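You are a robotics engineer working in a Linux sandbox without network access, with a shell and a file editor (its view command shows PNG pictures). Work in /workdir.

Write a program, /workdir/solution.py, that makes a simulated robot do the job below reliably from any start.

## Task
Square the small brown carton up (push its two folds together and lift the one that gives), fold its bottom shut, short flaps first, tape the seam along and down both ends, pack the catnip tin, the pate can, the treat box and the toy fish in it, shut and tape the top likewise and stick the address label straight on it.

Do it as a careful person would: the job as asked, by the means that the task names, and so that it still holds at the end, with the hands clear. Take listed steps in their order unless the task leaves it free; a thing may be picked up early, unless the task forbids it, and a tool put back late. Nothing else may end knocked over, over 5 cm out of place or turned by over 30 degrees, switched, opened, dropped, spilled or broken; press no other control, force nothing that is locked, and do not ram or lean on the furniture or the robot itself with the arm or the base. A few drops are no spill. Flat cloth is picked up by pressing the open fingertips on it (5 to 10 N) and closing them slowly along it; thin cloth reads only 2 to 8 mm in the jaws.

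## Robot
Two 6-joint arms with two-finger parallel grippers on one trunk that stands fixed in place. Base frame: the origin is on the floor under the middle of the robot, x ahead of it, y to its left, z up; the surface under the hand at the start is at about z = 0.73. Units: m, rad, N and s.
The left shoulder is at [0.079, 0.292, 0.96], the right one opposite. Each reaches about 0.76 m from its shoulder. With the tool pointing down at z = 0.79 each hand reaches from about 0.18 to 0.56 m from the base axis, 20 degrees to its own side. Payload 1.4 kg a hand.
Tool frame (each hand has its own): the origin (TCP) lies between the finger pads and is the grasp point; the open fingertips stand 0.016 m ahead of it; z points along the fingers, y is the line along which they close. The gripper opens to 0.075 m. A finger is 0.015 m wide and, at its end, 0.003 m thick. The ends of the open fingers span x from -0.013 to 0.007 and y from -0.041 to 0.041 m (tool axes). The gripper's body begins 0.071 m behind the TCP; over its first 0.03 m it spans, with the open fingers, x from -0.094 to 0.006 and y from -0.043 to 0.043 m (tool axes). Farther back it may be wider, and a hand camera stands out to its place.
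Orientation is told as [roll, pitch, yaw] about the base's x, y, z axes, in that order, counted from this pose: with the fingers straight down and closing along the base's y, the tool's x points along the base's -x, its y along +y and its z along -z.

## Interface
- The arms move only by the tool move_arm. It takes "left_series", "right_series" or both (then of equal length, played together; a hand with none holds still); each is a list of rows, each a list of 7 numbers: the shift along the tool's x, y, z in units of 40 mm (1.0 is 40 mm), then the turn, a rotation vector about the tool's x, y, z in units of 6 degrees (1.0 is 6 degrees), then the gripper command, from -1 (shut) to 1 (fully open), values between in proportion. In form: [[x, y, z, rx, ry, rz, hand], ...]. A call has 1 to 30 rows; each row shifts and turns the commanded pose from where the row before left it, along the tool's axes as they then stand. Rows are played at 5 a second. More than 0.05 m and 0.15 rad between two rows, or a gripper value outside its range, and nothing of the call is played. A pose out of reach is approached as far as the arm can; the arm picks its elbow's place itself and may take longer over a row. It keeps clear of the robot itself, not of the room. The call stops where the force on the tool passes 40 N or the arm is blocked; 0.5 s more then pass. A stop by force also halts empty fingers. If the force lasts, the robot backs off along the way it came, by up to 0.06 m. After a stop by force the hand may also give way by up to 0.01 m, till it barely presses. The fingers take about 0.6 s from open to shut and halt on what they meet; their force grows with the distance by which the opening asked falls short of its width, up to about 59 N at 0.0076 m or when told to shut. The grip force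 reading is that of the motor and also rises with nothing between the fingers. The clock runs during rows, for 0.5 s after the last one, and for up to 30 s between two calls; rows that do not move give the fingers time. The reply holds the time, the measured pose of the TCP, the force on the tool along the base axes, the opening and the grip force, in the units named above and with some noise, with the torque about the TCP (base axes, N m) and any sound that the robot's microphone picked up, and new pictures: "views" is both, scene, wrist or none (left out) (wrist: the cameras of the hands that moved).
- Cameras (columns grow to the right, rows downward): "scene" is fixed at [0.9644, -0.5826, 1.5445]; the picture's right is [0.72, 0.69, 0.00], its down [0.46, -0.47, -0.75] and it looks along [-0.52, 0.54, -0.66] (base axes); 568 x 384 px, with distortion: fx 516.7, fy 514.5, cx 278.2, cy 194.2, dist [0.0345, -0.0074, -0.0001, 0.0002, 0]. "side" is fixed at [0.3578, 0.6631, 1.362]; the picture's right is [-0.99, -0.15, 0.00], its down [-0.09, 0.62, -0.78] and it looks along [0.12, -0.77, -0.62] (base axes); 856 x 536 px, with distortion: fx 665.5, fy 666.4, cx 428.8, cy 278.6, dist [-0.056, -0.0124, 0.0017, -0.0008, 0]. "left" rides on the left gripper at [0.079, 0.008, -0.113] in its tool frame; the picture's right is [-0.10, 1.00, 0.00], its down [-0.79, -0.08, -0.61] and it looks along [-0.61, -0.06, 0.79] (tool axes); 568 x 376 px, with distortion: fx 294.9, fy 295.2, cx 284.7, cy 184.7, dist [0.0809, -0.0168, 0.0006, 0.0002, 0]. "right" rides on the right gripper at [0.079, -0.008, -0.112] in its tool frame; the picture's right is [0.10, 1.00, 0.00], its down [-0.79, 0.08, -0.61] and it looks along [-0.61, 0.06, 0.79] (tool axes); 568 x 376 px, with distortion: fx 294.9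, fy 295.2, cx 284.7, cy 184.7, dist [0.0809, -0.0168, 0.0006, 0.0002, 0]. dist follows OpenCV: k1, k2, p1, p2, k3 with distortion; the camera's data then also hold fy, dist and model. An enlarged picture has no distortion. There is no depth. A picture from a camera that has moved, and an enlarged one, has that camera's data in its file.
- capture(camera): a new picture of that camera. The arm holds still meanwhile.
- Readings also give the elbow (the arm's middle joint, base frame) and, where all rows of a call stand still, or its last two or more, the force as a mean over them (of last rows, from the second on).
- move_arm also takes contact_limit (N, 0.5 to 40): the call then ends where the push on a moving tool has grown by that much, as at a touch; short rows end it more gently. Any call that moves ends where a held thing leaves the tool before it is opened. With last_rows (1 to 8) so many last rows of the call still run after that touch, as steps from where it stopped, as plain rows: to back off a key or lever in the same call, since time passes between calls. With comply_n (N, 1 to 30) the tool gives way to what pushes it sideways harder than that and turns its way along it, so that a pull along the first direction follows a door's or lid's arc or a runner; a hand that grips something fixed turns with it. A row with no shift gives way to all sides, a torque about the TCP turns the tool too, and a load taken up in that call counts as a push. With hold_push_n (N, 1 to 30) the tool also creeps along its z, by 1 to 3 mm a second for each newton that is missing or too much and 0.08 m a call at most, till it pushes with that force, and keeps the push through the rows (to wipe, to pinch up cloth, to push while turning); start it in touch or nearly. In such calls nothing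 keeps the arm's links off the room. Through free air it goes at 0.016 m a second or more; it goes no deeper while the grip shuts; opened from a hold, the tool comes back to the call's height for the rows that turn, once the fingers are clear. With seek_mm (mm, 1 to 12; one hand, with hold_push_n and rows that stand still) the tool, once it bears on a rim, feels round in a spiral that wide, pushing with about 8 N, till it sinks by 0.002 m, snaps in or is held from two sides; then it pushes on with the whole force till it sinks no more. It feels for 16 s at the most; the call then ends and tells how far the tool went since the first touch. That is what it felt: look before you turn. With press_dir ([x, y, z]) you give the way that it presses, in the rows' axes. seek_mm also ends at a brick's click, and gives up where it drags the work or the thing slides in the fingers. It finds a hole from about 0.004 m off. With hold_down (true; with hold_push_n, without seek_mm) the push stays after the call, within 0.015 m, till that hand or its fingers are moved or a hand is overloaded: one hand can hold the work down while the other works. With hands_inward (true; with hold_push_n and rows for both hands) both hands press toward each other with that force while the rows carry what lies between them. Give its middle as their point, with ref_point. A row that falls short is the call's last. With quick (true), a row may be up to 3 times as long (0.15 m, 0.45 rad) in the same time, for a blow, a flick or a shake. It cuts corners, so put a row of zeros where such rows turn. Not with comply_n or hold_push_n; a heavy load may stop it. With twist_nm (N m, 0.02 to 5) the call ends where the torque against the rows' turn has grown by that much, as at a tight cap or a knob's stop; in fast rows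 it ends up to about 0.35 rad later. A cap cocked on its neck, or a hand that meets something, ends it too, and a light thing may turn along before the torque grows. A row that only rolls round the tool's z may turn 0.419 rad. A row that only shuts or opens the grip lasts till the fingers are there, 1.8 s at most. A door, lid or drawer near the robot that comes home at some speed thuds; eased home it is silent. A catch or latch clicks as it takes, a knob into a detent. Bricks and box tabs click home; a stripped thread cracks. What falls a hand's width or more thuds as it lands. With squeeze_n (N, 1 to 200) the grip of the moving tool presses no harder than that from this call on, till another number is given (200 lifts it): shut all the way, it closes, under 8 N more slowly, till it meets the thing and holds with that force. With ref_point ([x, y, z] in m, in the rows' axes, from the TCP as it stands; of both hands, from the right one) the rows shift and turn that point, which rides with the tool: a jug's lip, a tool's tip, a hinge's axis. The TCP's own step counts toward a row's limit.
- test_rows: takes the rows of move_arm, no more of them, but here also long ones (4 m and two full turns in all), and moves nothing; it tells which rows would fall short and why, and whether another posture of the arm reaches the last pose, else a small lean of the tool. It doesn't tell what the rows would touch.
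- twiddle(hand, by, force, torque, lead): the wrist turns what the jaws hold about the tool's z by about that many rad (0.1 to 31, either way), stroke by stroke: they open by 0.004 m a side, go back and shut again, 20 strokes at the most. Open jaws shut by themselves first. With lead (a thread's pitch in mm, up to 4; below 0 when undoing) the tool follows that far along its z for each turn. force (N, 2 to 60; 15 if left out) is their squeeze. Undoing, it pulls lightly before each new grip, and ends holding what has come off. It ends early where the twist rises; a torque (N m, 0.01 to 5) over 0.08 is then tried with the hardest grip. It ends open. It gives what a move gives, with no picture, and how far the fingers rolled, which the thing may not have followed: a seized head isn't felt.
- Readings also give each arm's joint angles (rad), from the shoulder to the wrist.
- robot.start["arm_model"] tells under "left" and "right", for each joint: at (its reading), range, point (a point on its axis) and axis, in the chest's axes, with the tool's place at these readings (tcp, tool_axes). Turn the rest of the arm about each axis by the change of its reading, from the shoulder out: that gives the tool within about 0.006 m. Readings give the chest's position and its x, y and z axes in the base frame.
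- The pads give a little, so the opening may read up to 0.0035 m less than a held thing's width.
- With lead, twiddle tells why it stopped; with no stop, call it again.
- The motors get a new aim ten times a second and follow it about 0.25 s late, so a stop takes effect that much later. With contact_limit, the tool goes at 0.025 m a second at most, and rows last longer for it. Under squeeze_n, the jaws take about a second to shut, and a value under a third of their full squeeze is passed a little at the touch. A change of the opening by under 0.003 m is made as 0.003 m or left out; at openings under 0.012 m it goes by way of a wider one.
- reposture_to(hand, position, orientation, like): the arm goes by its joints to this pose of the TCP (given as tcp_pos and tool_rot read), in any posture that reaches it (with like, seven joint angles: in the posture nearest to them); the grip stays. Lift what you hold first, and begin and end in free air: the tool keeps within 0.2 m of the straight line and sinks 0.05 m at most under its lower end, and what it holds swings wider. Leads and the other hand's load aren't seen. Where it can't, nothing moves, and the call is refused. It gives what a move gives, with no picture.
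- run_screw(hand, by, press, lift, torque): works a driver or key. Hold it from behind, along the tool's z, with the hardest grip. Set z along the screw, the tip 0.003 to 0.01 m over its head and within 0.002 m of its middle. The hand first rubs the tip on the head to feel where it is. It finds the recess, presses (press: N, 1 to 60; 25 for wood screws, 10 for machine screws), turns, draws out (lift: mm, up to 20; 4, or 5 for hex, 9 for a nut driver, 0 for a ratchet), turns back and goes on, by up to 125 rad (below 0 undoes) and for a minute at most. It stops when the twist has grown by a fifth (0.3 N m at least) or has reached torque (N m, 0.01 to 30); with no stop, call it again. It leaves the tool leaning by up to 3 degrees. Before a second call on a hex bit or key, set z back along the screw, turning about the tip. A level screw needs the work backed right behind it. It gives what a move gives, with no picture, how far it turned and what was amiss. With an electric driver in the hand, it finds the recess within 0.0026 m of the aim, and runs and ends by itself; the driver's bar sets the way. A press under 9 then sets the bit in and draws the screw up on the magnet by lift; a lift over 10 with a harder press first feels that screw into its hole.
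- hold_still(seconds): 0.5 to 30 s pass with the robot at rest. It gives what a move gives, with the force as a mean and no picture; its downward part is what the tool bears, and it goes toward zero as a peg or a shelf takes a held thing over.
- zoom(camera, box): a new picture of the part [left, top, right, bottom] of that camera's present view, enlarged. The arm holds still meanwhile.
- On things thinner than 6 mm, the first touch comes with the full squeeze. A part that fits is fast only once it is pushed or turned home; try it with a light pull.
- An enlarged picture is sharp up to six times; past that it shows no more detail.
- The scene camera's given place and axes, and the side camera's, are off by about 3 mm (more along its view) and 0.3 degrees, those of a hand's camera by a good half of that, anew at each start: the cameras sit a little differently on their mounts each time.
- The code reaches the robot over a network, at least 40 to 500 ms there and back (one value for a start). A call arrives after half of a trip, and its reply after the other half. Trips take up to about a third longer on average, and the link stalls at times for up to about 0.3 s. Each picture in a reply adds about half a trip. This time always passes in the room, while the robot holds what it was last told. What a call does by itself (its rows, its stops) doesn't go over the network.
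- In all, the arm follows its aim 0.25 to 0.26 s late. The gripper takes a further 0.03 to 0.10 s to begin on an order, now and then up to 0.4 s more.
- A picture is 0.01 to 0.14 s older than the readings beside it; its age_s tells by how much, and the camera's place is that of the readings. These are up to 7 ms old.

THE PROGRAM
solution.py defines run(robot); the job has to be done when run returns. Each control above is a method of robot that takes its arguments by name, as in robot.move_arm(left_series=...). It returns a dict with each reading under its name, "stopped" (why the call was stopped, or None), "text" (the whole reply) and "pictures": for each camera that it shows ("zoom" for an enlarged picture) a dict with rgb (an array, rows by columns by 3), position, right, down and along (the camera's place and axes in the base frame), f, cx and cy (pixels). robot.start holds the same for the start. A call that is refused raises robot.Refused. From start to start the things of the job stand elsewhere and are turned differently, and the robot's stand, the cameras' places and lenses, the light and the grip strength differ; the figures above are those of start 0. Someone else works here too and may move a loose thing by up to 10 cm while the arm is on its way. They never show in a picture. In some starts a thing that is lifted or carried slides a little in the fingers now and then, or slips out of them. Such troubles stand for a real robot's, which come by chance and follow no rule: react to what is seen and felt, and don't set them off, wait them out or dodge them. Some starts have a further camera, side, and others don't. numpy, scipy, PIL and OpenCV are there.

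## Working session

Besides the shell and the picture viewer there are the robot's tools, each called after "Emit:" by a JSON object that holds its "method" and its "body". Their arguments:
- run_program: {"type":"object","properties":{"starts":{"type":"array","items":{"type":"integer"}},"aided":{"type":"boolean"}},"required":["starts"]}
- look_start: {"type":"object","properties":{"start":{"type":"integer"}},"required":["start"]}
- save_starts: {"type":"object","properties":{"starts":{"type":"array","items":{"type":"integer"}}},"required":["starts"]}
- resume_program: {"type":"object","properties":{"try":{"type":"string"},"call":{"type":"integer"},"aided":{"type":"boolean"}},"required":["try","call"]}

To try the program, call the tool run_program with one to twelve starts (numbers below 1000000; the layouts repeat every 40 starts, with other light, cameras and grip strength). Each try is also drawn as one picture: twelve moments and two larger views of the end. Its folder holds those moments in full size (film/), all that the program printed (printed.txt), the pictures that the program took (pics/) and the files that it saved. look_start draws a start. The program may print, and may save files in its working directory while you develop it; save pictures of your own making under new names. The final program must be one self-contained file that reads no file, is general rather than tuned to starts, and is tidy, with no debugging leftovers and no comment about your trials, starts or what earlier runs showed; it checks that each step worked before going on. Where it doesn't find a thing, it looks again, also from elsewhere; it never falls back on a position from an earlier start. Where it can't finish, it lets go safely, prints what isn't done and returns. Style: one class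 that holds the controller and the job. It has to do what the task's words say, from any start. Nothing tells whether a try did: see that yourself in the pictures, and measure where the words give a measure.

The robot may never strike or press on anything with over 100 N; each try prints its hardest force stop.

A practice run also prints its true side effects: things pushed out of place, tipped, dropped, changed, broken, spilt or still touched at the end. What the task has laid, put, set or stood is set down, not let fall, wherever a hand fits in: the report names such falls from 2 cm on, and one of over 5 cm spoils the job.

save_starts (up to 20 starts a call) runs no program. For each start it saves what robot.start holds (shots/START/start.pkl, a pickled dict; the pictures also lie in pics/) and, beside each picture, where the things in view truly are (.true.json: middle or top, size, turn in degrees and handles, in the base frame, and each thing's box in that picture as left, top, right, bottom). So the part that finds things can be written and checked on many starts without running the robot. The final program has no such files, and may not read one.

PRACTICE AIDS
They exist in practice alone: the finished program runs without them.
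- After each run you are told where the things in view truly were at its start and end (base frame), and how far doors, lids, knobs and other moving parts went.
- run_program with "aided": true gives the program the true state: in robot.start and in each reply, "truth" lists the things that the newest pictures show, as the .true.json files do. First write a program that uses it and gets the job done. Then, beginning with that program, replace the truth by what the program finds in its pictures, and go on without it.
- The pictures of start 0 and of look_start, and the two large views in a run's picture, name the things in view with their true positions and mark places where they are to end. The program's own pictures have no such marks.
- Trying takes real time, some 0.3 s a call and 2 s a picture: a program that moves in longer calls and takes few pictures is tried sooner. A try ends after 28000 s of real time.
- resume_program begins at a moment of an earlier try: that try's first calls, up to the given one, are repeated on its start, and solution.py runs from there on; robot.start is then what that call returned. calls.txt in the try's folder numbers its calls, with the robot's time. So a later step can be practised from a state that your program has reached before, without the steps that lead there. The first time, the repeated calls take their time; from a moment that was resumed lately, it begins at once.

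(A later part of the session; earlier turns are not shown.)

```bash
cd /workdir && cat dev/devlib.py dev/f1.py build.py lib.py geo.py
```

```text
import pickle, base64, zlib, traceback
np.set_printoptions(precision=3, suppress=True, linewidth=220)
import os; MOCK=os.getcwd()=='/tmp/mock'
PATIENCE=3
OFF=vec(-.006,-.0045,0)
class Tap:
    """Counts calls, logs them, keeps the newest truth."""
    def __init__(s, robot): s.r=robot; s.start=robot.start; s.Refused=robot.Refused; s.n=0; s.truth={}; s.log=[]; s.owner=None; s.t=0
    def __getattr__(s, name):
        def f(**k):
            r=getattr(s.r,name)(**k); s.n+=1; s.t=r.get('time',s.t)
            if r.get('pictures'):
                for t in r.get('truth') or []: s.truth[t['name']]=dict(t,call=s.n)
            o=s.owner
            if 'time' in r: s.log.append(dict(n=s.n,r={a:b for a,b in r.items() if a not in('pictures','truth')},cmd=dict(o.command),goal=dict(o.goal),drift=dict(o.drift),moved=[h for h in HANDS if h+'_series' in k]))
            odd=[l for l in r.get('text','').split('\n') if not l.startswith(('time','stops so far','left_','right_','chest','left joints allow','right joints allow','heard: rip')) and 'of its own' not in l and l.strip()]
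            if odd and name!='capture': o.note('TEXT',' | '.join(odd)[:400])
            return r
        return f
class Dev(Packer):
    def __init__(s, robot):
        s.out=open('notes.txt','w'); tap=Tap(robot); tap.owner=s
        if STATE:
            s.__dict__.update(pickle.loads(zlib.decompress(base64.b64decode(STATE)))); s.robot=tap; tap.n=s.calls; s.reply=s.reply if MOCK else robot.start
        else: Packer.__init__(s,tap)
    def note(s,*a):
        a=[[round(float(y),2) if isinstance(y,float) else y for y in x] if isinstance(x,(list,tuple)) else x for x in a]
        print('[%d %.0fs]'%(s.robot.n,s.robot.t),*[round(float(x),4) if isinstance(x,float) else x for x in a],file=s.out,flush=True)
        if MOCK and a and isinstance(a[0],str) and a[0] in('near','RANGE','pick','travel','TROUBLE'): print(' ',s.robot.n,*a)
    def mark(s,name):
        s.reply=s.robot.hold_still(seconds=0.5); s.calls=s.robot.n
        d={k:v for k,v in s.__dict__.items() if k not in('robot','out')}
        pickle.dump(d,open('ck_%s.pkl'%name,'wb')); s.note('MARK',name)
    def w(s,*p): return vec(*p)+np.round((s.grid_shift-OFF)/.05)*.05+OFF
    def snap(s,name,at=None,size=0.5,cams=('scene','side')):
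        for c in cams:
            if at is None: p=s.robot.capture(camera=c)['pictures'][c]
            else:
                if not hasattr(s,'fixed'): s.fixed={}
                if c not in s.fixed:
                    p=s.robot.capture(camera=c)['pictures'][c]; s.fixed[c]=dict(p,pose=stated_pose(p),rgb=None,shape=p['rgb'].shape)
                p=s.fixed[c]; u,v=project(p,vec(*at)); H,W=p['shape'][:2]; r=min(W/2,p['f']*size/2/np.linalg.norm(p['pose'][:3,3]-at))
                u=np.clip(u,r,W-r); v=np.clip(v,r*H/W,H-r*H/W)
                p=s.robot.zoom(camera=c,box=[int(u-r),int(v-r*H/W),int(u+r),int(v+r*H/W)])['pictures']['zoom']
            cv2.imwrite('s%04d_%s_%s.jpg'%(s.robot.n,name,c),p['rgb'][:,:,::-1])
        s.tell(name,len(cams))
    def tell(s,name,back=2):
        T={k:t for k,t in s.robot.truth.items() if t['call']>s.robot.n-back}; o=[]
        for k,t in sorted(T.items()):
            k=k.replace('small brown carton','').strip()
            if 'now' in t: o.append('%s=%.0f'%(''.join(x[0] for x in k.split()[:2]),t['now']))
            elif k in getattr(s,'watch',('','red tape gun')) or k not in('','red tape gun','inside','catnip tin','pate can','treat box','toy fish','address label','label feeder'): o.append('%s%s y%s t%s'%(k,t.get('centre'),t.get('yaw'),t.get('tilt')))
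        s.note('SNAP',name,' '.join(o))
    def jaws(s,h): return .05 if MOCK else Packer.jaws(s,h)
    def roll(s,*a): return Packer.roll(s,*a)+'rip'*MOCK
    def here(s,h): return s.aim(h) if MOCK else Packer.here(s,h)
    def troubled(s,c):
        s.note('TROUBLE',c,' < '.join(x.split()[-1] for x in re.findall(r'line \d+, in \w+',traceback.format_exc())[::-1])); s.snap('trouble',(.45,.05,.85),.8,('scene',))
        s.troubles=getattr(s,'troubles',0)+('not where it was' not in c and 'not in the hand' not in c)
        if s.troubles>=PATIENCE: raise KeyError('too much trouble')
    def furnish(s):
        old=dict(s.__dict__); tap=s.robot; tap.start=dict(s.reply,pictures={h:dict(position=[0,0,0],right=X,down=Y,along=Z) for h in HANDS}); Packer.__init__(s,tap)
        for k in ('command','goal','opening','drift','trim','errors','mount'): setattr(s,k,old[k])
        s.front,s.side=s.w(.285,.425,0)[:2]; s.solids['table']=[(pose((.7,-.3,MAT-.02)),vec(.44,.735,.02))]
        for k,T in {FEEDER:level(*s.w(.615,-.24,MAT),0),LABEL:level(*s.w(.59,-.24,.807),0),CARD:level(*s.w(.705,.07,MAT),0),GUN:level(*s.w(.396,.323,.761),.035),
            TIN:level(*s.w(.368,-.196,MAT),0),CAN:level(*s.w(.418,-.288,MAT),0),BOX:level(*s.w(.448,-.195,MAT),.05),FISH:level(*s.w(.657,-.101,MAT),-.8),CARTON:pose(s.w(.46,.065,.738),np.stack([-Y,Z,-X],1))}.items(): s.remember(k,T)
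        s.gun_home=s.things[GUN]; s.end='bottom'
    def send(s,tracks,*a,**o):
        W={}
        for h in tracks:
            q=min(tracks[h],key=joint_margin)
            if joint_margin(q)<0: s.note('RANGE',h,q.round(2))
        if MOCK and hasattr(s,'solids'):
            for i in range(len(next(iter(tracks.values())))):
                A={h:s.balls(h,tracks[h][i] if h in tracks else None) for h in HANDS}
                W['arms']=min(W.get('arms',1),gap_between(*A.values()))
                for h in tracks:
                    for k,b in s.solids.items():
                        if k!='carton': W[h+' '+k]=min(W.get(h+' '+k,1),ball_gaps(A[h][12:HAND_BALLS] if k=='table' or k in GRIPPED else A[h],stacked(b)).min())
            W={k:round(v*1000) for k,v in W.items() if v<.006}
            if W: s.note('near',W)
        Packer.send(s,tracks,*a,**o)
    def keep(s,name,p): pickle.dump(p,open('p_%s.pkl'%name,'wb')); return p
    def err(s,name,*hands):
        for h in hands:
            A,B=s.here(h),s.aim(h); s.note(name,h,'tip',apply(A,TIP*Z),'err mm',((apply(A,TIP*Z)-apply(B,TIP*Z))*1000).round(1),'deg',np.degrees(rotvec(A[:3,:3]@B[:3,:3].T)).round(1),'F',s.reply[h+'_contact_force'],'open',s.reply[h+'_opening'])
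def run(robot):
    s=Truthful(robot)
    try: experiment(s)
    except Exception:
        s.note('FAIL',' < '.join(re.findall(r'line \d+, in \w+',traceback.format_exc())[::-1]),traceback.format_exc().strip().split('\n')[-1]); s.err('end',*HANDS); s.snap('end',(.45,.05,.85),.8)
        if MOCK: print(traceback.format_exc()[-900:])
    pickle.dump(s.robot.log,open('log.pkl','wb'))
def truths(s,*cams):
    for c in cams: s.robot.capture(camera=c)
    return {k.replace('small brown carton','').strip():t for k,t in s.robot.truth.items() if t['call']>s.robot.n-len(cams)}
def carton_truth(s,T):
    th=[t['now'] if k!='back wall' else 180-t['now'] for k,t in T.items() if k.endswith('wall')]; th=np.radians(th[0] if th else 90); c,n,t=np.cos(th),np.sin(th),.00175
    W=dict(front=vec(0,0,0),left=vec(.105-.075*c+t*n,.075*n+t*(1+c),0),right=vec(-.105-.075*c-t*n,.075*n+t*(1-c),0),back=vec(-.15*c,.15*n+2*t,0)); m=sum(W.values())/4; P=[];Q=[]
    for k,e in T.items():
        a=(k or 'front wall').split()
        if a[-1]=='wall': P.append(W[a[0]]-m); Q.append(e['centre'])
        if a[-1]=='flap': P.append(W[a[0]]-m+Z*(1 if a[1]=='top' else -1)*(.0507 if a[0] in('front','back') else .047)); Q.append(e['pivot'])
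    P,Q=np.array(P),np.array(Q); R=Rotation.align_vectors(Q-Q.mean(0),P-P.mean(0))[0].as_matrix()
    K=pose(s.w(*(Q.mean(0)-R@P.mean(0))),R); A={k.replace('small brown carton ',''):t for k,t in s.robot.truth.items()}
    F=np.radians([[A.get('%s %s flap'%(a,e),{}).get('now',0) for a in ('front','left','back','right')] for e in ('top','bottom')])
    if s.end=='bottom': K,F=K@pose(R=rot(np.pi*Y)),F[::-1,[0,3,2,1]]
    else: th=np.pi-th; F[1]=np.pi/2
    old=s.things.get(CARTON,pose(R=np.stack([-Y,Z,-X],1)))
    if (K[2,1]<0 if th<.3 else np.trace(K[:3,:2].T@old[:3,:2])<0): K,F=K@level(0,0,0,np.pi),np.roll(F,2,axis=1)
    return K,th,F
def thing_truth(s,name,t):
    yaw=np.radians(t['yaw'])
    if name==GUN: return level(*s.w(*t['handles'][0]),yaw)
    if name in(LABEL,): return level(*s.w(*t['centre']),yaw+np.pi/2)
    old=yaw_of(s.things[name]) if name in s.things else 0
    return level(*s.w(*t['centre'][:2],t['foot_top_z'][0]),old if name in ROUND else old+wrap(yaw+np.pi/2*(name!=FISH)-old,np.pi))
class Truthful(Dev):
    def see_carton(s):
        if not MOCK and not s.carton_seen:
            K,s.shear,s.flaps=carton_truth(s,truths(s,'scene',LEFT)); s.remember(CARTON,K); s.note('carton',K[:3,3],'yaw %.0f up %.2f shear %.0f'%(np.degrees(yaw_of(K)),K[2,2],np.degrees(s.shear)),np.degrees(s.flaps).round().astype(int).ravel())
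        s.carton_seen=True; return True
    def see(s,name,hand):
        if MOCK: return
        k='red tape gun' if name==GUN else name
        for c in (hand,'scene'):
            T=truths(s,c)
            if k in T: return s.remember(name,thing_truth(s,name,T[k]))
    def find(s,name): s.see(name,RIGHT)
    def see_gun_in_hand(s):
        if MOCK: return
        G=s.carried[LEFT][1]; t=truths(s,LEFT)['red tape gun']; a,b=apply(G@inverse(s.here(LEFT)),[s.w(*t['handles'][0]),s.w(*t['centre'])]); ang=-np.arctan2((b-a)[2],(b-a)[0])
        s.carried[LEFT]=GUN,inverse(pose(a*[1,0,1],rot(ang*Y)))@G; s.note('grip',np.degrees(ang),a)
    def see_tape(s): return True
    def see_label(s): return s.things[LABEL][2,3]>.82
STEPS='clear_mat square_up stand_up fold_short_flaps turn_gun fold_long_flaps tape_end turn_over pack fold_short_flaps fold_long_flaps tape_end gun_back stick_label'.split()
Dev.gun_back=lambda s:(s.lay_gun(s.gun_home),s.park(LEFT))
def experiment(s):
    if not STATE: s.calibrate()
    if not hasattr(s,'gun_home'): s.furnish(); s.step=0
    s.watch=(); s.step=getattr(s,'step',3)
    while s.step<len(STEPS):
        n=STEPS[s.step]
        if n=='turn_over': s.end='top'; s.carton_seen=False
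        if MOCK: print(n)
        getattr(s,n)(); s.step+=1; s.mark('%d'%s.step)
    s.watch=('address label','','red tape gun'); s.snap('done',s.things[CARTON][:3,3],.4)
"""build.py [experiment.py [checkpoint.pkl]]: no argument builds the final program."""
import sys,glob,base64,zlib,pickle
src=''.join(open(f).read() for f in sorted(glob.glob('/workdir/src/*.py')))
if len(sys.argv)==1:
    src=''.join(l for l in src.splitlines(True) if not l.rstrip().endswith('#dev'))
else:
    st=''
    if len(sys.argv)>2:
        b=open(sys.argv[2],'rb').read(); st=base64.b64encode(zlib.compress(b)).decode(); print('resume at call',pickle.loads(b)['calls'])
    src+=open('/workdir/dev/devlib.py').read()+open('/workdir/dev/draw.py').read()+open(sys.argv[1]).read()+'\nSTATE=%r\n'%st
open('/workdir/solution.py','w').write(src); compile(src,'solution.py','exec')
import glob,pickle
exec(''.join(open(f).read() for f in sorted(glob.glob('/workdir/src/*.py'))))
from mont import mont
np.set_printoptions(precision=3,suppress=True,linewidth=220)
def load(f): return pickle.load(open(f,'rb'))
def plane_view(p,origin,u,v,size,res,tick=0.01):
    """picture of the plane origin+a*u+b*v (a right, b up), with tick marks"""
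    a=np.arange(size[0],size[1],res); b=np.arange(size[3],size[2],-res)
    P=vec(*origin)+a[None,:,None]*vec(*u)+b[:,None,None]*vec(*v); uv=project(p,P).astype(np.float32)
    im=cv2.remap(p['rgb'][:,:,::-1].copy(),uv[...,0],uv[...,1],cv2.INTER_CUBIC)
    if tick:
        for i in np.arange(np.ceil(size[0]/tick),size[1]/tick):
            for j in np.arange(np.ceil(size[2]/tick),size[3]/tick):
                c=(int(round((i*tick-size[0])/res)),int(round((size[3]-j*tick)/res))); cv2.circle(im,c,1 if (i%5 or j%5) else 3,(255,0,0),-1)
                if i%5==0 and j%5==0: cv2.putText(im,'%d,%d'%(round(i*tick*1000),round(j*tick*1000)),(c[0]+3,c[1]-3),0,.4,(255,255,255),1)
    return im
def loadpng(f):
    import json
    p=json.load(open(f[:-4]+'.json')); p['rgb']=cv2.imread(f)[:,:,::-1].copy(); p['pose']=stated_pose(p); return p
import json,glob,pickle,numpy as np,cv2
def loadpic(png):
    d=json.load(open(png[:-4]+'.json')); d['rgb']=cv2.imread(png)[:,:,::-1].copy()
    for k in ('position','right','down','along'): d[k]=np.array(d[k])
    return d
def project(p,P):
    R=np.array([p['right'],p['down'],p['along']]); X=(np.asarray(P,float)-p['position'])@R.T
    z=np.maximum(X[...,2],1e-3); x=X[...,0]/z; y=X[...,1]/z
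    k=p.get('dist'); r2=x*x+y*y
    if k is not None:
        r2c=np.minimum(r2,2.0); g=1+k[0]*r2c+k[1]*r2c**2
        x,y=x*g+2*k[2]*x*y+k[3]*(r2+2*x*x), y*g+k[2]*(r2+2*y*y)+2*k[3]*x*y
    return np.stack([p['f']*x+p['cx'],p.get('fy',p['f'])*y+p['cy']],-1)
def ortho(p,z=0.732,x=(0.15,0.95),y=(-0.5,0.65),res=0.002):
    xs=np.arange(x[1],x[0],-res); ys=np.arange(y[1],y[0],-res)
    X,Y=np.meshgrid(xs,ys,indexing='ij'); uv=project(p,np.stack([X,Y,X*0+z],-1)).astype(np.float32)
    return cv2.remap(p['rgb'][:,:,::-1].copy(),uv[...,0],uv[...,1],cv2.INTER_LINEAR)
def truth(s):
    T={}
    for f in glob.glob(f'shots/{s}/pics/*.true.json'):
        for t in json.load(open(f))['things']: T[t['name']]=t
    return T
def start(s): return pickle.load(open(f'shots/{s}/start.pkl','rb'))
```

```bash
cd /workdir && cat src/50_control.py src/55_planning.py
```

```text
class Packer:
    """The controller of both arms and the job that they do."""

    def __init__(self, robot):
        self.robot = robot
        self.reply = robot.start
        self.command = {h: read_pose(self.reply, h) for h in HANDS}
        self.goal = {h: joints_for(h, self.command[h]) for h in HANDS}
        self.opening = {h: FULL_OPENING for h in HANDS}
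        self.drift = {h: np.zeros(6) for h in HANDS}  # the way each joint last moved, -1 to 1
        self.trim = {h: np.zeros(6) for h in HANDS}
        self.push = {}  # by hand: a force to exert, and its place in the tool's frame
        self.carried = {}  # by hand: a thing's name, and the tool's pose in that thing's frame
        self.errors = {h: np.zeros(16) for h in HANDS}
        self.mount = {h: inverse(self.command[h]) @ stated_pose(self.reply["pictures"][h]) for h in HANDS}
        self.things, self.mislaid = {}, []
        self.solids = {"table": [(pose((0.7, 0, MAT - 0.02)), vec(0.55, 1, 0.02))],
                       "stand": [(pose((0, 0, 0.83)), vec(0.15, 0.45, 0.035)), (pose((-0.04, 0, 1.2)), vec(0.03, 0.03, 0.35))]}
        self.front, self.side = 0.15, 0.6  # the mat's near and left edges
        self.shear, self.flaps = 0.035, np.zeros((2, 4))
        self.carton_seen, self.taped, self.gun_rest, self.label_hold = False, False, None, None

    # ------------------------------------------------------------ where the hands are

    def effort(self, hand, q):
        """Joint torques for what the hand carries and pushes."""
        forces = [self.push[hand]] if hand in self.push else []
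        if hand in self.carried:
            name, grasp = self.carried[hand]
            forces.append((WEIGHT[name] * Z, apply(inverse(grasp), GUN_BALANCE * (name == GUN))))
        return sum((force @ jacobian(hand, q, point)[:3] for force, point in forces), np.zeros(6))

    def joints(self, hand):
        q = joints_for(hand, read_pose(self.reply, hand))
        return q - BACKLASH * self.drift[hand] - FLEX * self.effort(hand, q)

    def here(self, hand):
        """Where the tool truly is."""
        return true_pose(hand, self.joints(hand), self.errors[hand])

    def aim(self, hand):
        """Where the tool was last sent."""
        return true_pose(hand, self.goal[hand], self.errors[hand])

    def solve(self, hand, T):
        return true_joints(hand, T, self.errors[hand])

    # ------------------------------------------------------------ moving

    def order(self, hand, q):
        """The pose to command so that the joints come to rest at q."""
        step = q - self.goal[hand]
        drift = np.clip(self.drift[hand] + step / 0.004, -1, 1)
        self.trim[hand] = self.trim[hand] * np.exp(-abs(step) / 0.3 - abs(drift - self.drift[hand]))
        self.goal[hand], self.drift[hand] = q, drift
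        weight, effort = own_weight(hand, q), self.effort(hand, q)
        friction = FRICTION + FRICTION_PER_NM * abs(weight) + BACKLASH
        lead = SAG * weight + effort * (1 / STIFFNESS + FLEX) + 0.9 * friction * drift + self.trim[hand]
        return chain(hand, np.clip(q + lead, JOINT_LOW, JOINT_HIGH))[0]

    def send(self, tracks, again=3, **options):
        """Play joint tracks of equal length, one entry a row.

        A call also ends when something slides between the jaws. Unless it was dropped, the rest is then played.
        """
        self.carton_seen = False
        rows, entry_of_row = {h: [] for h in tracks}, []
        for index, entries in enumerate(zip(*tracks.values())):
            orders = {h: self.order(h, q) for h, q in zip(tracks, entries)}
            parts = 1 + int(max(max(np.divide(apart(self.command[h], T), (0.048, 0.145))) for h, T in orders.items()))
            entry_of_row += [index] * parts
            for hand, T in orders.items():
                begin = self.command[hand]
                for part in range(1, parts + 1):
                    reached = blend(begin, T, part / parts)
                    step = inverse(self.command[hand]) @ reached
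                    grip = -1 if hand in self.carried else np.clip(2 * self.opening[hand] / FULL_OPENING - 1, -1, 1)
                    rows[hand].append(np.r_[step[:3, 3] / 0.04, rotvec(step[:3, :3]) / np.radians(6), grip].tolist())
                    self.command[hand] = reached
        for first in range(0, len(entry_of_row), 30):
            self.reply = self.robot.move_arm(**{h + "_series": r[first:first + 30] for h, r in rows.items()}, **options)
            stop = self.reply["stopped"] or "out of reach" * ("out of reach" in self.reply["text"])
            if not stop:
                continue
            self.take_up(tracks, anchored="now the measured one" in stop)
            row = re.search(r"row (\d+)", stop)
            if "left the tool" not in stop or not again:
                raise Trouble(f"a move did not finish: {stop}")
            for hand in list(self.carried):
                self.reply = self.robot.hold_still(seconds=1)
                self.check_hold(hand)
            index = entry_of_row[min(first + int(row[1]), len(entry_of_row)) - 1] if row else -1
            return self.send({h: track[index:] for h, track in tracks.items()}, again - 1, **options)

    def take_up(self, hands, anchored):
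        """Go on from where a stopped call has left the hands."""
        for hand in hands:
            self.drift[hand], self.trim[hand] = np.zeros(6), np.zeros(6)
            self.command[hand], self.goal[hand] = read_pose(self.reply, hand), self.joints(hand)
            if not anchored:
                with contextlib.suppress(self.robot.Refused):
                    self.robot.reposture_to(hand=hand, position=self.reply[hand + "_tcp_pos"],
                                            orientation=self.reply[hand + "_tool_rot"])

    def move(self, speed=0.12, **paths):
        """Take each named hand in straight lines through a pose or a list of poses, in step."""
        paths = {h: [self.aim(h)] + (p if isinstance(p, list) else [p]) for h, p in paths.items()}
        tracks = {h: [] for h in paths}
        for leg in range(len(next(iter(paths.values()))) - 1):
            length = max(max(np.multiply(apart(p[leg], p[leg + 1]), (1, 0.25))) for p in paths.values())
            count = max(1, int(np.ceil(length / (0.2 * speed) - 0.01)))
            for hand, p in paths.items():
                tracks[hand] += [self.solve(hand, blend(p[leg], p[leg + 1], (i + 1) / count)) for i in range(count)]
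        self.send(tracks)

    def turn_joints(self, **ends):
        count = 2 + int(max(np.max(abs(q - self.goal[h])) for h, q in ends.items()) / 0.1)
        self.send({h: np.linspace(self.goal[h], q, count + 1)[1:] for h, q in ends.items()})

    def stay(self, *hands, rows=1, **options):
        """Give the hands time, and their present push and opening."""
        self.send({h: [self.goal[h]] * rows for h in hands}, **options)

    def settle(self, *hands, point=TIP * Z, within=0.0015, tries=4):
        """Work off what friction has left between a point of each tool and its aim.

        Joints go on in their last direction where that will do, as turning one back is less exact.
        """
        scale = vec(1, 1, 1, 0.07, 0.07, 0.07)
        for _ in range(tries):
            late = []
            for hand in hands:
                here, aim, q = self.here(hand), self.aim(hand), self.joints(hand)
                error = scale * np.r_[apply(aim, point) - apply(here, point), rotvec(aim[:3, :3] @ here[:3, :3].T)]
                if np.linalg.norm(error) < within:
                    continue
                way = np.where(self.drift[hand] < 0, -1.0, 1.0)
                J = scale[:, None] * jacobian(hand, q, point) * way
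                steps = nnls(np.vstack([np.c_[J, -J], np.diag([0.03] * 6 + [0.12] * 6)]), np.r_[error, np.zeros(12)])[0]
                onward, back = np.minimum(steps[:6], 0.04), np.minimum(steps[6:], 0.04)
                turned = back > 0.0025
                self.trim[hand] = np.where(turned, q - self.goal[hand] - way * back, self.trim[hand] + way * onward)
                self.drift[hand] = np.where(turned, -way, np.where(onward > 0.001, way, self.drift[hand]))
                late.append(hand)
            if not late:
                return
            self.stay(*late)

    def grip(self, squeeze=200, **openings):
        """Set the jaws of each named hand and give them time."""
        self.opening.update(openings)
        self.stay(*openings, rows=2, squeeze_n=squeeze)

    def jaws(self, hand):
        return self.reply[hand + "_opening"]

    def lag(self, hand):
        """From where the fingertips are to where they were sent."""
        return apply(self.aim(hand), TIP * Z) - apply(self.here(hand), TIP * Z)

    # ------------------------------------------------------------ choosing poses and ways

    def posture(self, hand, T):
        """Joint angles for a pose, good enough for planning."""
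        errors = self.errors[hand]
        return joints_for(hand, shifted(T, -errors[6:9] - errors[12:15])) - errors[:6]

    def margin(self, hand, *poses):
        """How far the joints keep from their limits in all of these poses."""
        return min(joint_margin(self.posture(hand, T)) for T in poses)

    def held_balls(self, hand):
        if hand not in self.carried:
            return np.zeros((0, 4))
        name, grasp = self.carried[hand]
        if name in HELD_BALLS:
            return placed(inverse(grasp), HELD_BALLS[name])
        middle, half = PARTS[name][0]
        return placed(inverse(grasp), outline(2 * half[0], 2 * half[1], middle[2] - half[2]))

    def balls(self, hand, q=None):
        errors = self.errors[hand]
        opening = GRIPPED[self.carried[hand][0]] if hand in self.carried else self.opening[hand]
        carried = np.vstack([hand_balls(hand, opening), self.held_balls(hand)])
        balls = arm_balls(hand, (self.goal[hand] if q is None else q) + errors[:6], carried)
        return balls + np.r_[errors[6:9] + errors[12:15], 0]

    def boxes(self, *but, also=()):
        """Everything that is in the way, the table first."""
        return stacked([box for name, boxes in self.solids.items() if name not in but for box in boxes] + list(also))

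    def ease(self, hand, poses, boxes, arms=(), least=-np.inf):
        """1 where the joints and the arm have all the room they need in these poses, under 0 where they have none.

        The fingertips and what they hold may touch the table. The reckoning is cut short once it is under `least`.
        """
        postures = [self.posture(hand, T) for T in poses]
        ease = min(1, min(map(joint_margin, postures)) / EASY_MARGIN)
        for q in postures:
            if ease <= least:
                break
            balls = self.balls(hand, q)
            gaps = ball_gaps(balls, boxes)
            gaps[0, :12] += np.repeat((1, 0.018, 0.008), 4)
            gaps[0, HAND_BALLS:-LINK_BALLS] = 1
            ease = min(ease, min([gaps.min()] + [gap_between(balls, arm) for arm in arms]) / EASY_GAP)
        return ease

    @staticmethod
    def best(rate, *choices, enough=0.97):
        """The best rating and the picks that give it, one from each list; the first that are good `enough` will do."""
        top, chosen = -np.inf, None
        for picks in itertools.product(*choices):
            rating = rate(top + 0.02, *picks)
            if rating > top + 0.02:
                top, chosen = rating, picks
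            if top >= enough:
                break
        return top, chosen

    def pick(self, hand, plan, *choices, but=(), also=(), enough=0.97):
        """The choices for which `plan` gives the easiest poses."""
        boxes = self.boxes(*but, also=also)
        ease, picks = self.best(lambda least, *p: self.ease(hand, plan(*p), boxes, least=least), *choices, enough=enough)
        self.note("pick", hand, round(ease, 2), picks)  #dev
        require(ease >= 0, f"the {hand} arm has no room for its next move")
        return picks

    def way_room(self, hand, stops, boxes, arm, least):
        """By how much an arm has more room than it needs on its way through these postures."""
        legs = [np.linspace(a, b, 1 + int(abs(b - a) @ JOINT_REACH / 0.015), endpoint=False) for a, b in zip(stops, stops[1:])]
        way = np.vstack(legs + [stops[-1]])

        def gap(q):
            balls = self.balls(hand, q)
            return min(ball_gaps(balls, boxes).min(), gap_between(balls, arm))

        count = np.arange(len(way))
        needs = np.minimum(np.minimum(gap(way[0]) + 0.002 * count, gap(way[-1]) + 0.002 * count[::-1]) - 0.004, 0.025)
        room = np.inf
        for i in np.argsort(count % 4, kind="stable"):
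            room = min(room, gap(way[i]) - needs[i])
            if room <= least:
                break
        return room

    def travel(self, hand, target):
        """Take a hand to a pose or a posture, round whatever is in the way."""
        begin, end = self.goal[hand], self.solve(hand, target) if target.ndim == 2 else target
        boxes, arm = self.boxes(), self.balls(OTHER[hand])
        lifts = [lift * vec(0, -1, 0, 0, 0, 0) for lift in (0, 0.15, 0.3, 0.5, 0.8)]
        detours = np.random.default_rng(0).normal(vec(0, -0.3, 0, 0, 0, 0), 0.4, (200, 6))
        ways = [[begin + a, end + b] for a in lifts for b in lifts] + [[(begin + end) / 2 + d] for d in detours[:100]]
        ways += [[begin + a / 2, end + b / 2] for a, b in zip(detours, detours[::-1])]
        ways = [np.array([begin, *np.clip(way, JOINT_LOW, JOINT_HIGH), end]) for way in ways]
        most, chosen = -np.inf, None
        for stops in sorted(ways, key=lambda stops: np.linalg.norm(np.diff(stops, axis=0) * JOINT_REACH, axis=1).sum()):
            room = self.way_room(hand, stops, boxes, arm, most)
            if room > most:
                most, chosen = room, stops
            if most >= 0:
                break
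        if most < 0: self.note("travel", hand, "room", most)  #dev
        require(most > -0.02, f"the {hand} arm finds no free way")
        legs = [np.linspace(a, b, 2 + int(abs(b - a).max() / 0.1))[1:] for a, b in zip(chosen, chosen[1:])]
        self.send({hand: np.vstack(legs)})

    def park(self, *hands):
        for hand in hands:
            if not np.allclose(self.goal[hand], PARKED * MIRROR[hand]):
                self.travel(hand, PARKED * MIRROR[hand])
```

```bash
cd /workdir && cat src/70_goods.py src/80_tape.py src/85_label.py
```

```text
    # ------------------------------------------------------------ carrying things

    def remember(self, name, T):
        self.things[name] = T
        self.solids[name] = (carton_panels(T, self.shear, self.flaps) if name == CARTON
                             else [(T @ pose(middle), vec(*half)) for middle, half in PARTS[name]])

    @contextlib.contextmanager
    def as_if_holding(self, hand, name, grasp):
        real, self.carried = self.carried, {**self.carried, hand: (name, grasp)}
        try:
            yield
        finally:
            self.carried = real

    def check_hold(self, hand):
        name, grasp = self.carried[hand]
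        if self.jaws(hand) < GRIPPED[name] / 2:
            T = self.here(hand) @ inverse(grasp)
            del self.carried[hand]
            self.remember(name, level(*T[:2, 3], self.things[name][2, 3], yaw_of(T)))
            self.mislaid.append(name)
            raise Trouble(f"the {name} is not in the hand")

    def pick_up(self, hand, name, grasp):
        """Take a thing, after a last look at it from close by."""
        expected = self.things[name]
        self.travel(hand, shifted(expected @ grasp, HOVER * Z))
        self.see(name, hand)
        distance, angle = apart(expected, self.things[name])
        require(distance < 0.015 and angle < 0.25, f"the {name} is not where it was")
        target = self.things[name] @ grasp
        self.move(**{hand: shifted(target, 0.03 * Z)})
        self.settle(hand, within=0.003)
        self.move(0.06, **{hand: target})
        self.settle(hand, tries=2)
        self.grip(200 if name == GUN else SOFT_SQUEEZE, **{hand: 0.0})
        self.carried[hand] = name, grasp
        del self.solids[name]
        self.move(0.06, **{hand: shifted(target, 0.03 * Z)})
        self.check_hold(hand)

    def put_down(self, hand, T):
        name, grasp = self.carried[hand]
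        self.travel(hand, shifted(T @ grasp, 0.03 * Z))
        self.check_hold(hand)
        self.move(0.04, **{hand: shifted(T @ grasp, -0.002 * Z)})
        self.release(hand, T, 0.02)
        self.move(**{hand: shifted(T @ grasp, HOVER * Z)})

    def release(self, hand, T, play):
        name, _ = self.carried.pop(hand)
        self.remember(name, T)
        self.stay(hand)
        self.grip(**{hand: GRIPPED[name] + play})

    # ------------------------------------------------------------ the goods

    def packing_grasp(self, name, T):
        """How easily the right hand takes a thing at T in the way that packing needs, and that grasp."""
        self.opening[RIGHT] = GRIPPED[name] + 0.022
        boxes = self.boxes(name)
        grasps = [grasp_on(name, yaw, STOWAGE[name][3]) for yaw in grasp_yaws(name)]
        ease, (grasp,) = self.best(lambda least, G: self.ease(RIGHT, hovering(T @ G), boxes, least=least), grasps, enough=0.7)
        return ease, grasp

    def is_aside(self, name):
        T = self.things[name]
        return T[1, 3] < min(-0.29, self.side - 0.73) and self.packing_grasp(name, T)[0] > 0.35

    def set_aside(self, name):
        """Take one of the goods to a free place on the right, or else nearer to the right arm."""
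        T, boxes, options = self.things[name], self.boxes(name), []
        for hand in (RIGHT, LEFT):
            self.opening[hand] = GRIPPED[name] + 0.022

            def rate(least, askew, lean, tilt, yaw):
                return self.ease(hand, hovering(T @ grasp_on(name, yaw + askew, tilt, lean)), boxes, least=least)

            ease, picks = self.best(rate, (0,) if name in ROUND else (0, 0.35, -0.35), (0, 0.2, -0.2, 0.4, -0.4),
                                    (0, -0.2, 0.2, -0.4, -0.55, -0.7, -0.8, -0.88), grasp_yaws(name), enough=0.45)
            options.append((ease, hand, grasp_on(name, picks[3] + picks[0], picks[2], picks[1]), grasp_on(name, *picks[:1:-1])))
            self.note("pick", name, hand, round(ease, 2), picks)  #dev
            if ease > 0.1:
                break
        ease, hand, grasp, aligned = max(options, key=lambda option: option[0])
        if ease < 0:
            return self.rake(name)
        edge = min(-0.31, self.side - 0.75)
        spots = sorted(itertools.product(np.arange(self.front + 0.05, 0.65, 0.03), np.arange(-0.7, 0.3, 0.03)),
                       key=lambda spot: np.hypot(spot[0] - 0.34, spot[1] + 0.45) + 2 * max(0, spot[1] - edge))
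        others = self.boxes("table", name)

        def rate_place(least, spot, turn):
            place = level(*spot, MAT, yaw_of(T) + turn)
            room = min(ball_gaps(placed(place, outline(*SIZE[name][:2], 0.005)), others).min() / 0.04 - 0.4,
                       1 if spot[1] < edge else 0.2)
            room = room if room <= least else min(room, self.ease(hand, hovering(place @ aligned), boxes, least=least))
            return room if room <= max(least, 0.3) else min(room, max(self.packing_grasp(name, place)[0], 0.3))

        room, (spot, turn) = self.best(rate_place, spots, (0, -0.5, 0.5, -1, 1, -1.5, 1.5), enough=0.55)
        self.note("pick", "spot", round(room, 2), vec(*spot), turn)  #dev
        require(room > 0, f"there is no free place for the {name}")
        self.pick_up(hand, name, grasp)
        self.carried[hand] = name, aligned
        self.put_down(hand, level(*spot, MAT, yaw_of(T) + turn))

    def rake(self, name):
        """Draw a thing that is too far to be gripped nearer, with the fingertips on its top."""
        top = self.things[name][:3, 3] + SIZE[name][2] * Z
        hand = LEFT if top[1] > 0 else RIGHT
        self.opening[hand] = 0.012
        outward = np.arctan2(top[1] - 0.3 * SIGN[hand], top[0] - 0.06)

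        def plan(tilt, roll):
            T = level(*top, outward) @ tool(0 * Z, X * np.sin(tilt) - Z * np.cos(tilt), Y) @ level(0, 0, 0, roll)
            return [shifted(T, 0.03 * Z), T, shifted(T, -0.06 * heading(outward))]

        above, on, drawn = plan(*self.pick(hand, plan, (0.8, 0.9, 1.0, 1.1), (0, 0.5, -0.5), but=(name,), enough=0.4))
        self.travel(hand, above)
        self.push[hand] = -2.5 * Z, TIP * Z
        self.move(0.04, **{hand: [on, drawn]})
        self.push.clear()
        self.move(**{hand: shifted(drawn, HOVER * Z)})
        self.see(name, hand)

    def clear_mat(self):
        for name in sorted(SIZE, key=lambda name: np.linalg.norm(self.things[name][:2, 3] - (0.06, -0.3))):
            self.achieve(lambda: self.is_aside(name), lambda: self.set_aside(name), tries=6, park=False)

    def way_out(self, T, slide):
        """Poses of the right hand that lead up out of the carton from T, each nudged to where it has most room."""
        boxes, scale = self.boxes("table"), vec(1, 1, 0, 8, 8, 8)

        def nudged(T, x):
            return pose(T[:3, 3] + (x * scale)[:3], rot((x * scale)[3:]) @ T[:3, :3])

        def misfit(x, T):
            q = self.posture(RIGHT, nudged(T, x))
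            room = np.r_[ball_gaps(self.balls(RIGHT, q), boxes).min(0), joint_margins(q) / 8]
            return np.r_[np.maximum(1 - room / EASY_GAP, 0) ** 2, 20 * x]

        way = [T, shifted(T, 0.003 * Z - slide), shifted(T, 0.02 * Z - slide)]
        while way[-1][2, 3] < MAT + 0.235:
            T = shifted(way[-1], 0.02 * Z)
            way.append(nudged(T, least_squares(misfit, np.zeros(6), args=(T,), x_scale=0.005, max_nfev=12).x))
        self.note("pick", "way", [round(self.ease(RIGHT, [T], self.boxes(*SIZE)), 2) for T in way])  #dev
        return way

    def packing_ease(self, K, least):
        return self.ease(RIGHT, [T for name in STOWAGE for T in hovering(K @ stowed(name)[1])], self.boxes(CARTON, *SIZE), least=least)

    def stow(self, name):
        """Set one of the goods down on its place in the carton."""
        self.bring_carton(self.packing_ease, *PACKING_PLACE)
        ease, grasp = self.packing_grasp(name, self.things[name])
        if ease < 0.1:
            return self.set_aside(name)
        self.pick_up(RIGHT, name, grasp)
        K = self.things[CARTON]
        self.see_carton()
        require(apart(K, self.things[CARTON])[0] < 0.02, "the carton is not where it was")
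        place, target = (self.things[CARTON] @ T for T in stowed(name))
        way = self.way_out(target, STOWAGE[name][2] * K[:3, 0])
        self.travel(RIGHT, way[-1])
        self.check_hold(RIGHT)
        for stretch in (way[:7:-1], way[7:3:-1], way[3::-1]):
            self.settle(RIGHT, within=0.0025, tries=2)
            self.move(0.06, right=stretch)
            self.err("stow", RIGHT)  #dev
            require(np.linalg.norm(self.lag(RIGHT)) < 0.014, "the hand does not get into the carton")
        self.snap("in", K[:3, 3] + .1 * Z, .45, ("scene",))  #dev
        self.release(RIGHT, place, 0.01)
        self.move(0.08, right=way[1:])

    def is_packed(self, name):
        return all(abs(apply(inverse(self.things[CARTON]), self.things[name][:3, 3])) < (LENGTH / 2, WIDTH / 2, 0.06))

    def spread_flaps(self):
        self.bring_carton(self.packing_ease, *PACKING_PLACE)
        self.spread_pair(np.argmax(self.flaps[0]) % 2)

    def pack(self):
        """Bend the flaps outward, so that the hand fits in, and set the goods down inside."""
        self.achieve(lambda: self.see_carton() and self.flaps[0].max() < -0.3, self.spread_flaps, tries=6)
        for name in STOWAGE:
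            self.achieve(lambda: self.is_packed(name), lambda: self.stow(name), tries=6)

    # ------------------------------------------------------------ taping

    def take_gun(self, flipped):
        self.opening[LEFT] = 0.05
        self.pick_up(LEFT, GUN, gun_grasp(flipped))

    def lay_gun(self, T):
        """See to it that the gun lies at T."""
        def is_there():
            self.see(GUN, LEFT)
            distance, angle = apart(self.things[GUN] @ pose(ROLL), T @ pose(ROLL))
            return distance < 0.015 and angle < 0.12

        def carry():
            self.take_gun(False)
            self.put_down(LEFT, T)

        self.achieve(is_there, carry, park=False)

    def turn_gun(self):
        """Lay the gun across the mat's left edge, where the hand can grip it either way round."""
        self.opening[LEFT] = 0.05

        def rest(ahead, yaw):
            return level(self.front + ahead, self.side - 0.065, MAT + GUN_HEIGHT, yaw) @ pose(-ROLL)

        self.gun_rest = rest(*self.pick(LEFT, lambda *p: [T for flipped in (False, True) for T in hovering(rest(*p) @ gun_grasp(flipped))],
                                        (0.08, 0.11, 0.14, 0.17), np.arange(-1.9, -0.6, 0.1), but=(GUN,), enough=0.7))
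        self.lay_gun(self.gun_rest)

    def taping_plan(self, K, least=-np.inf):
        """How easily the carton at K is taped, and where the right hand holds it: first on the seam, then beside it."""
        seam, boxes = K @ SEAM, self.boxes(CARTON, GUN, *SIZE)
        _, grasp = self.carried.get(LEFT, (GUN, gun_grasp(True)))
        poses = [seam @ gun_at(run)[0] @ grasp for run in (-TAPE_RUN, -CORNER, HANDOVER, 0.03, CORNER, TAPE_RUN)]
        with self.as_if_holding(LEFT, GUN, grasp):
            ease = self.ease(LEFT, poses, boxes, least=least)
            if ease <= least:
                return ease, []
            arms = [self.balls(LEFT, self.posture(LEFT, T)) for T in poses]
        holds = []
        for opening, passing, choices in ((0.04, arms[2:], ((0, 0.03, -0.03), (-0.06,), (1.3, 1.57, 1.05), (0.8, 0.95, 0.6))),
                                          (FULL_OPENING, arms[:3], ((0.055, 0.04), (0,), (0.8, 0.96, 1.1, 1.22), (0.8, 0.95)))):
            self.opening[RIGHT] = opening
            rating, picks = self.best(lambda least, *p: self.ease(RIGHT, [seam @ press_pose(*p)], boxes, passing, least),
                                      *choices, enough=0.8)
            ease, holds = min(ease, rating), [picks] + holds
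        return ease, holds

    def taping_ease(self, K, least):
        return self.taping_plan(K, least)[0]

    def roll(self, seam, runs):
        """Roll the gun over these stations, easing off round the corners, and tell what was heard."""
        grasp, sounds = self.carried[LEFT][1], ""
        roller = apply(inverse(grasp), ROLLER)
        for run in runs:
            T, normal = gun_at(run)
            force = np.interp(abs(abs(run) - CORNER), (0.011, 0.02), (1.5, ROLLER_FORCE))
            aimed, reached = (apply(inverse(seam) @ tool_pose, roller)[1] for tool_pose in (self.aim(LEFT), self.here(LEFT)))
            self.push[LEFT] = seam[:3, :3] @ (0.5 * np.cross(Y, normal) - force * normal), roller
            self.move(0.04, left=seam @ shifted(T, np.clip(aimed - reached / 2, -0.02, 0.02) * Y) @ grasp)
            sounds += str(self.reply.get("heard"))
            self.note("roll", round(run * 1000), (1000 * apply(inverse(seam) @ self.here(LEFT), roller)).round(), self.reply.get("heard"))  #dev
        self.check_hold(LEFT)
        return sounds

    def tape_seam(self):
        """Hold the long flaps down and run the gun up the near end, along the seam and down the far end."""
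        if self.flaps[0, LONG::2].max() < 1.2:
            self.bring_carton(self.taping_ease, *TAPING_PLACE)
        if apart(self.things[GUN], self.gun_rest)[0] > 0.03:
            self.lay_gun(self.gun_rest)
        self.take_gun(True)
        seam = self.carton_frame(X) @ SEAM
        self.travel(LEFT, seam @ shifted(gun_at(-CORNER)[0], vec(-0.035, 0.07, 0.07)) @ gun_grasp(True))
        self.see_gun_in_hand()
        self.see_carton()
        require(apart(seam, self.things[CARTON] @ SEAM)[0] < 0.02, "the carton is not where it was")
        seam, grasp = self.things[CARTON] @ SEAM, self.carried[LEFT][1]
        ease, (first, second) = self.taping_plan(self.things[CARTON])
        self.note("pick", "tape", round(ease, 2), first, second)  #dev

        def hold(picks, up=0.0):
            return shifted(seam @ press_pose(*picks), up * Z)

        def gun(run, off, up=0.0, tilt=None):
            T, normal = gun_at(run, tilt)
            return seam @ shifted(T, off * normal + up * Z) @ grasp

        across_seam = first[0], 0, 0.8, first[3]
        self.travel(RIGHT, hold(across_seam, 0.07))
        self.move(right=hold(across_seam, 0.045))
        self.push[RIGHT] = -14 * Z, TIP * Z
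        self.move(0.04, right=[hold(across_seam), hold(first)])
        self.move(left=[gun(-TAPE_RUN, 0.02, 0.09), gun(-TAPE_RUN, 0.01)])
        self.err("hold", RIGHT)  #dev
        require(abs(self.lag(RIGHT)[2]) < 0.018, "the long flaps do not close")
        self.settle(LEFT, point=apply(inverse(grasp), ROLLER), within=0.003, tries=3)
        self.push[LEFT] = 2.5 * seam[:3, 0], apply(inverse(grasp), ROLLER)
        self.move(0.02, left=gun(-TAPE_RUN, 0))
        round_corner = vec(-0.02, -0.012, -0.004, 0.004, 0.012, 0.02)
        sounds = self.roll(seam, [-TAPE_RUN, -0.168, -0.153, *(round_corner - CORNER), -0.075, HANDOVER])
        require("rip" in sounds and "snap" not in sounds, "the tape does not stick")

        del self.push[RIGHT]
        self.opening[RIGHT] = 0.04
        self.move(0.08, right=[hold(first, 0.03), hold(second, 0.03)])
        self.push[RIGHT] = -13 * Z, TIP * Z
        self.move(0.04, right=hold(second))
        self.flaps[0, LONG::2] = SQUARE
        self.remember(CARTON, self.things[CARTON])
        sounds = self.roll(seam, [-0.02, 0.01, 0.04, 0.06, 0.08, *(round_corner + CORNER), 0.153, 0.168, TAPE_RUN])
        require("snap" not in sounds, "the tape has torn")

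        self.push[LEFT] = -2 * seam[:3, 0], apply(inverse(grasp), ROLLER)
        self.move(0.04, left=gun(TAPE_RUN, 0, tilt=0.35))
        self.note("cut", self.reply.get("heard"))  #dev
        del self.push[LEFT]
        self.move(0.06, left=[gun(TAPE_RUN, 0.02, tilt=0.35), gun(TAPE_RUN, 0.02, 0.09, tilt=0.35)])
        self.push.clear()
        self.move(right=hold(second, 0.05))
        self.taped = True

    def tape_end(self):
        self.taped = False
        self.achieve(lambda: self.see_carton() and self.taped and self.see_tape(), self.tape_seam)

    # ------------------------------------------------------------ the label

    def laying_plan(self, hand, skew, flip):
        """How easily a hand lays the label on a long flap, its place there and the tool's pitch."""
        boxes = self.boxes(LABEL, *SIZE)
        places = [self.things[CARTON] @ SEAM @ level(0, side * LABEL_ASIDE, 0, yaw) for side in (-1, 1) for yaw in (0, np.pi)]

        def rate(least, pitch, place):
            return self.ease(hand, hovering(shifted(place @ label_grasp(skew, pitch, flip), 0.015 * Z)), boxes, least=least)

        return self.best(rate, (0.45, 0.6), places, enough=0.6)

    def take_label(self):
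        """Pinch the end of the label that overhangs the feeder, and lift it off."""
        label, boxes = self.things[LABEL], self.boxes(LABEL)

        def plan(pitch, skew, flip):
            T = self.things[LABEL] @ label_grasp(skew, pitch, flip)
            return [shifted(T, -0.04 * heading(yaw_of(label) + skew)), T, shifted(T, 0.09 * Z)]

        def rate(least, pitch, skew, flip, hand):
            self.opening[hand] = 0.035
            ease = self.ease(hand, plan(pitch, skew, flip), boxes, least=least)
            self.opening[hand] = 0.0
            return ease if ease <= least else min(ease, self.laying_plan(hand, skew, flip)[0])

        ease, (*picks, hand) = self.best(rate, (0.15, 0.3, 0.45, 0.6), (0, 0.3, -0.3, 0.6, -0.6, 0.9, -0.9), (1, -1),
                                         (RIGHT, LEFT), enough=0.5)
        self.note("pick", "label", round(ease, 2), picks, hand)  #dev
        require(ease > 0, "no arm can take the label")
        self.opening[hand] = 0.035
        self.travel(hand, plan(*picks)[0])
        self.see(LABEL, hand)
        distance, angle = apart(label, self.things[LABEL])
        require(distance < 0.012 and angle < 0.2, "the label is not where it was")
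        before, on, above = plan(*picks)
        self.move(**{hand: before})
        self.settle(hand, within=0.003)
        self.move(0.05, **{hand: on})
        self.settle(hand, tries=2)
        self.grip(**{hand: 0.0})
        self.carried[hand], self.label_hold = (LABEL, label_grasp(picks[1], 0, picks[2])), (hand, *picks[1:])
        del self.solids[LABEL]
        self.move(0.05, **{hand: above})

    def lay_label(self):
        """Lay the label down from its far end, hold it while the finger is drawn from under it, and press it on."""
        if not self.carried:
            self.take_label()
        hand, skew, flip = self.label_hold
        helper = OTHER[hand]
        self.opening[helper] = 0.0
        _, (pitch, place) = self.laying_plan(hand, skew, flip)
        laid = place @ label_grasp(skew, pitch, flip)
        arc = [shifted(laid, 0.1 * place[:3, :3] @ vec(1 - np.cos(slope), 0, np.sin(slope))) for slope in np.linspace(pitch + 0.15, 0, 5)]

        def dabs(spots, tilt, bearing, roll):
            return [shifted(place @ press_pose(*spot, bearing, tilt) @ level(0, 0, 0, roll), up * Z) for spot in spots for up in (0.015, -0.008, 0.015)]

        arm, boxes = self.balls(hand, self.posture(hand, laid)), self.boxes(CARTON, *SIZE)
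        ease, style = self.best(lambda least, *p: self.ease(helper, dabs([(0.04, 0), (-0.012, 0)], *p), boxes, [arm], least),
                                (0.3, 0.5, 0.7, 0.9), np.arange(0, 6.2, 0.3), (0, 0.8, -0.8), enough=0.7)
        self.note("pick", "lay", round(ease, 2), pitch, place[:3, 3], style)  #dev
        self.travel(hand, shifted(arc[0], 0.03 * Z))
        self.settle(hand)
        self.snap("hang", place[:3, 3], .3)  #dev
        self.move(0.04, **{hand: arc})
        self.snap("laid", place[:3, 3], .3); self.err("laid", hand)  #dev
        holding = dabs([(0.043, 0), (0.015, 0), (-0.012, 0)], *style)
        self.travel(helper, shifted(holding[0], 0.03 * Z))
        self.move(0.05, **{helper: holding[:-1]})
        self.snap("held", place[:3, 3], .3); self.err("held", *HANDS)  #dev
        del self.carried[hand]
        self.opening[hand] = 0.014
        self.move(0.015, **{hand: [shifted(laid, 0.005 * Z), shifted(laid, 0.003 * Z - 0.035 * place[:3, 0])]})
        self.snap("out", place[:3, 3], .3); self.err("out", hand)  #dev
        self.move(**{hand: shifted(laid, 0.06 * Z - 0.08 * place[:3, 0])})
        self.things[LABEL] = place
        self.park(hand)
        self.move(0.06, **{helper: holding[-1:] + dabs(itertools.product((-0.04, -0.014, 0.014, 0.043), (-0.02, 0.02)), *style)})

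    def stick_label(self):
        self.achieve(lambda: self.see_carton() and self.see_label(), self.lay_label)
```

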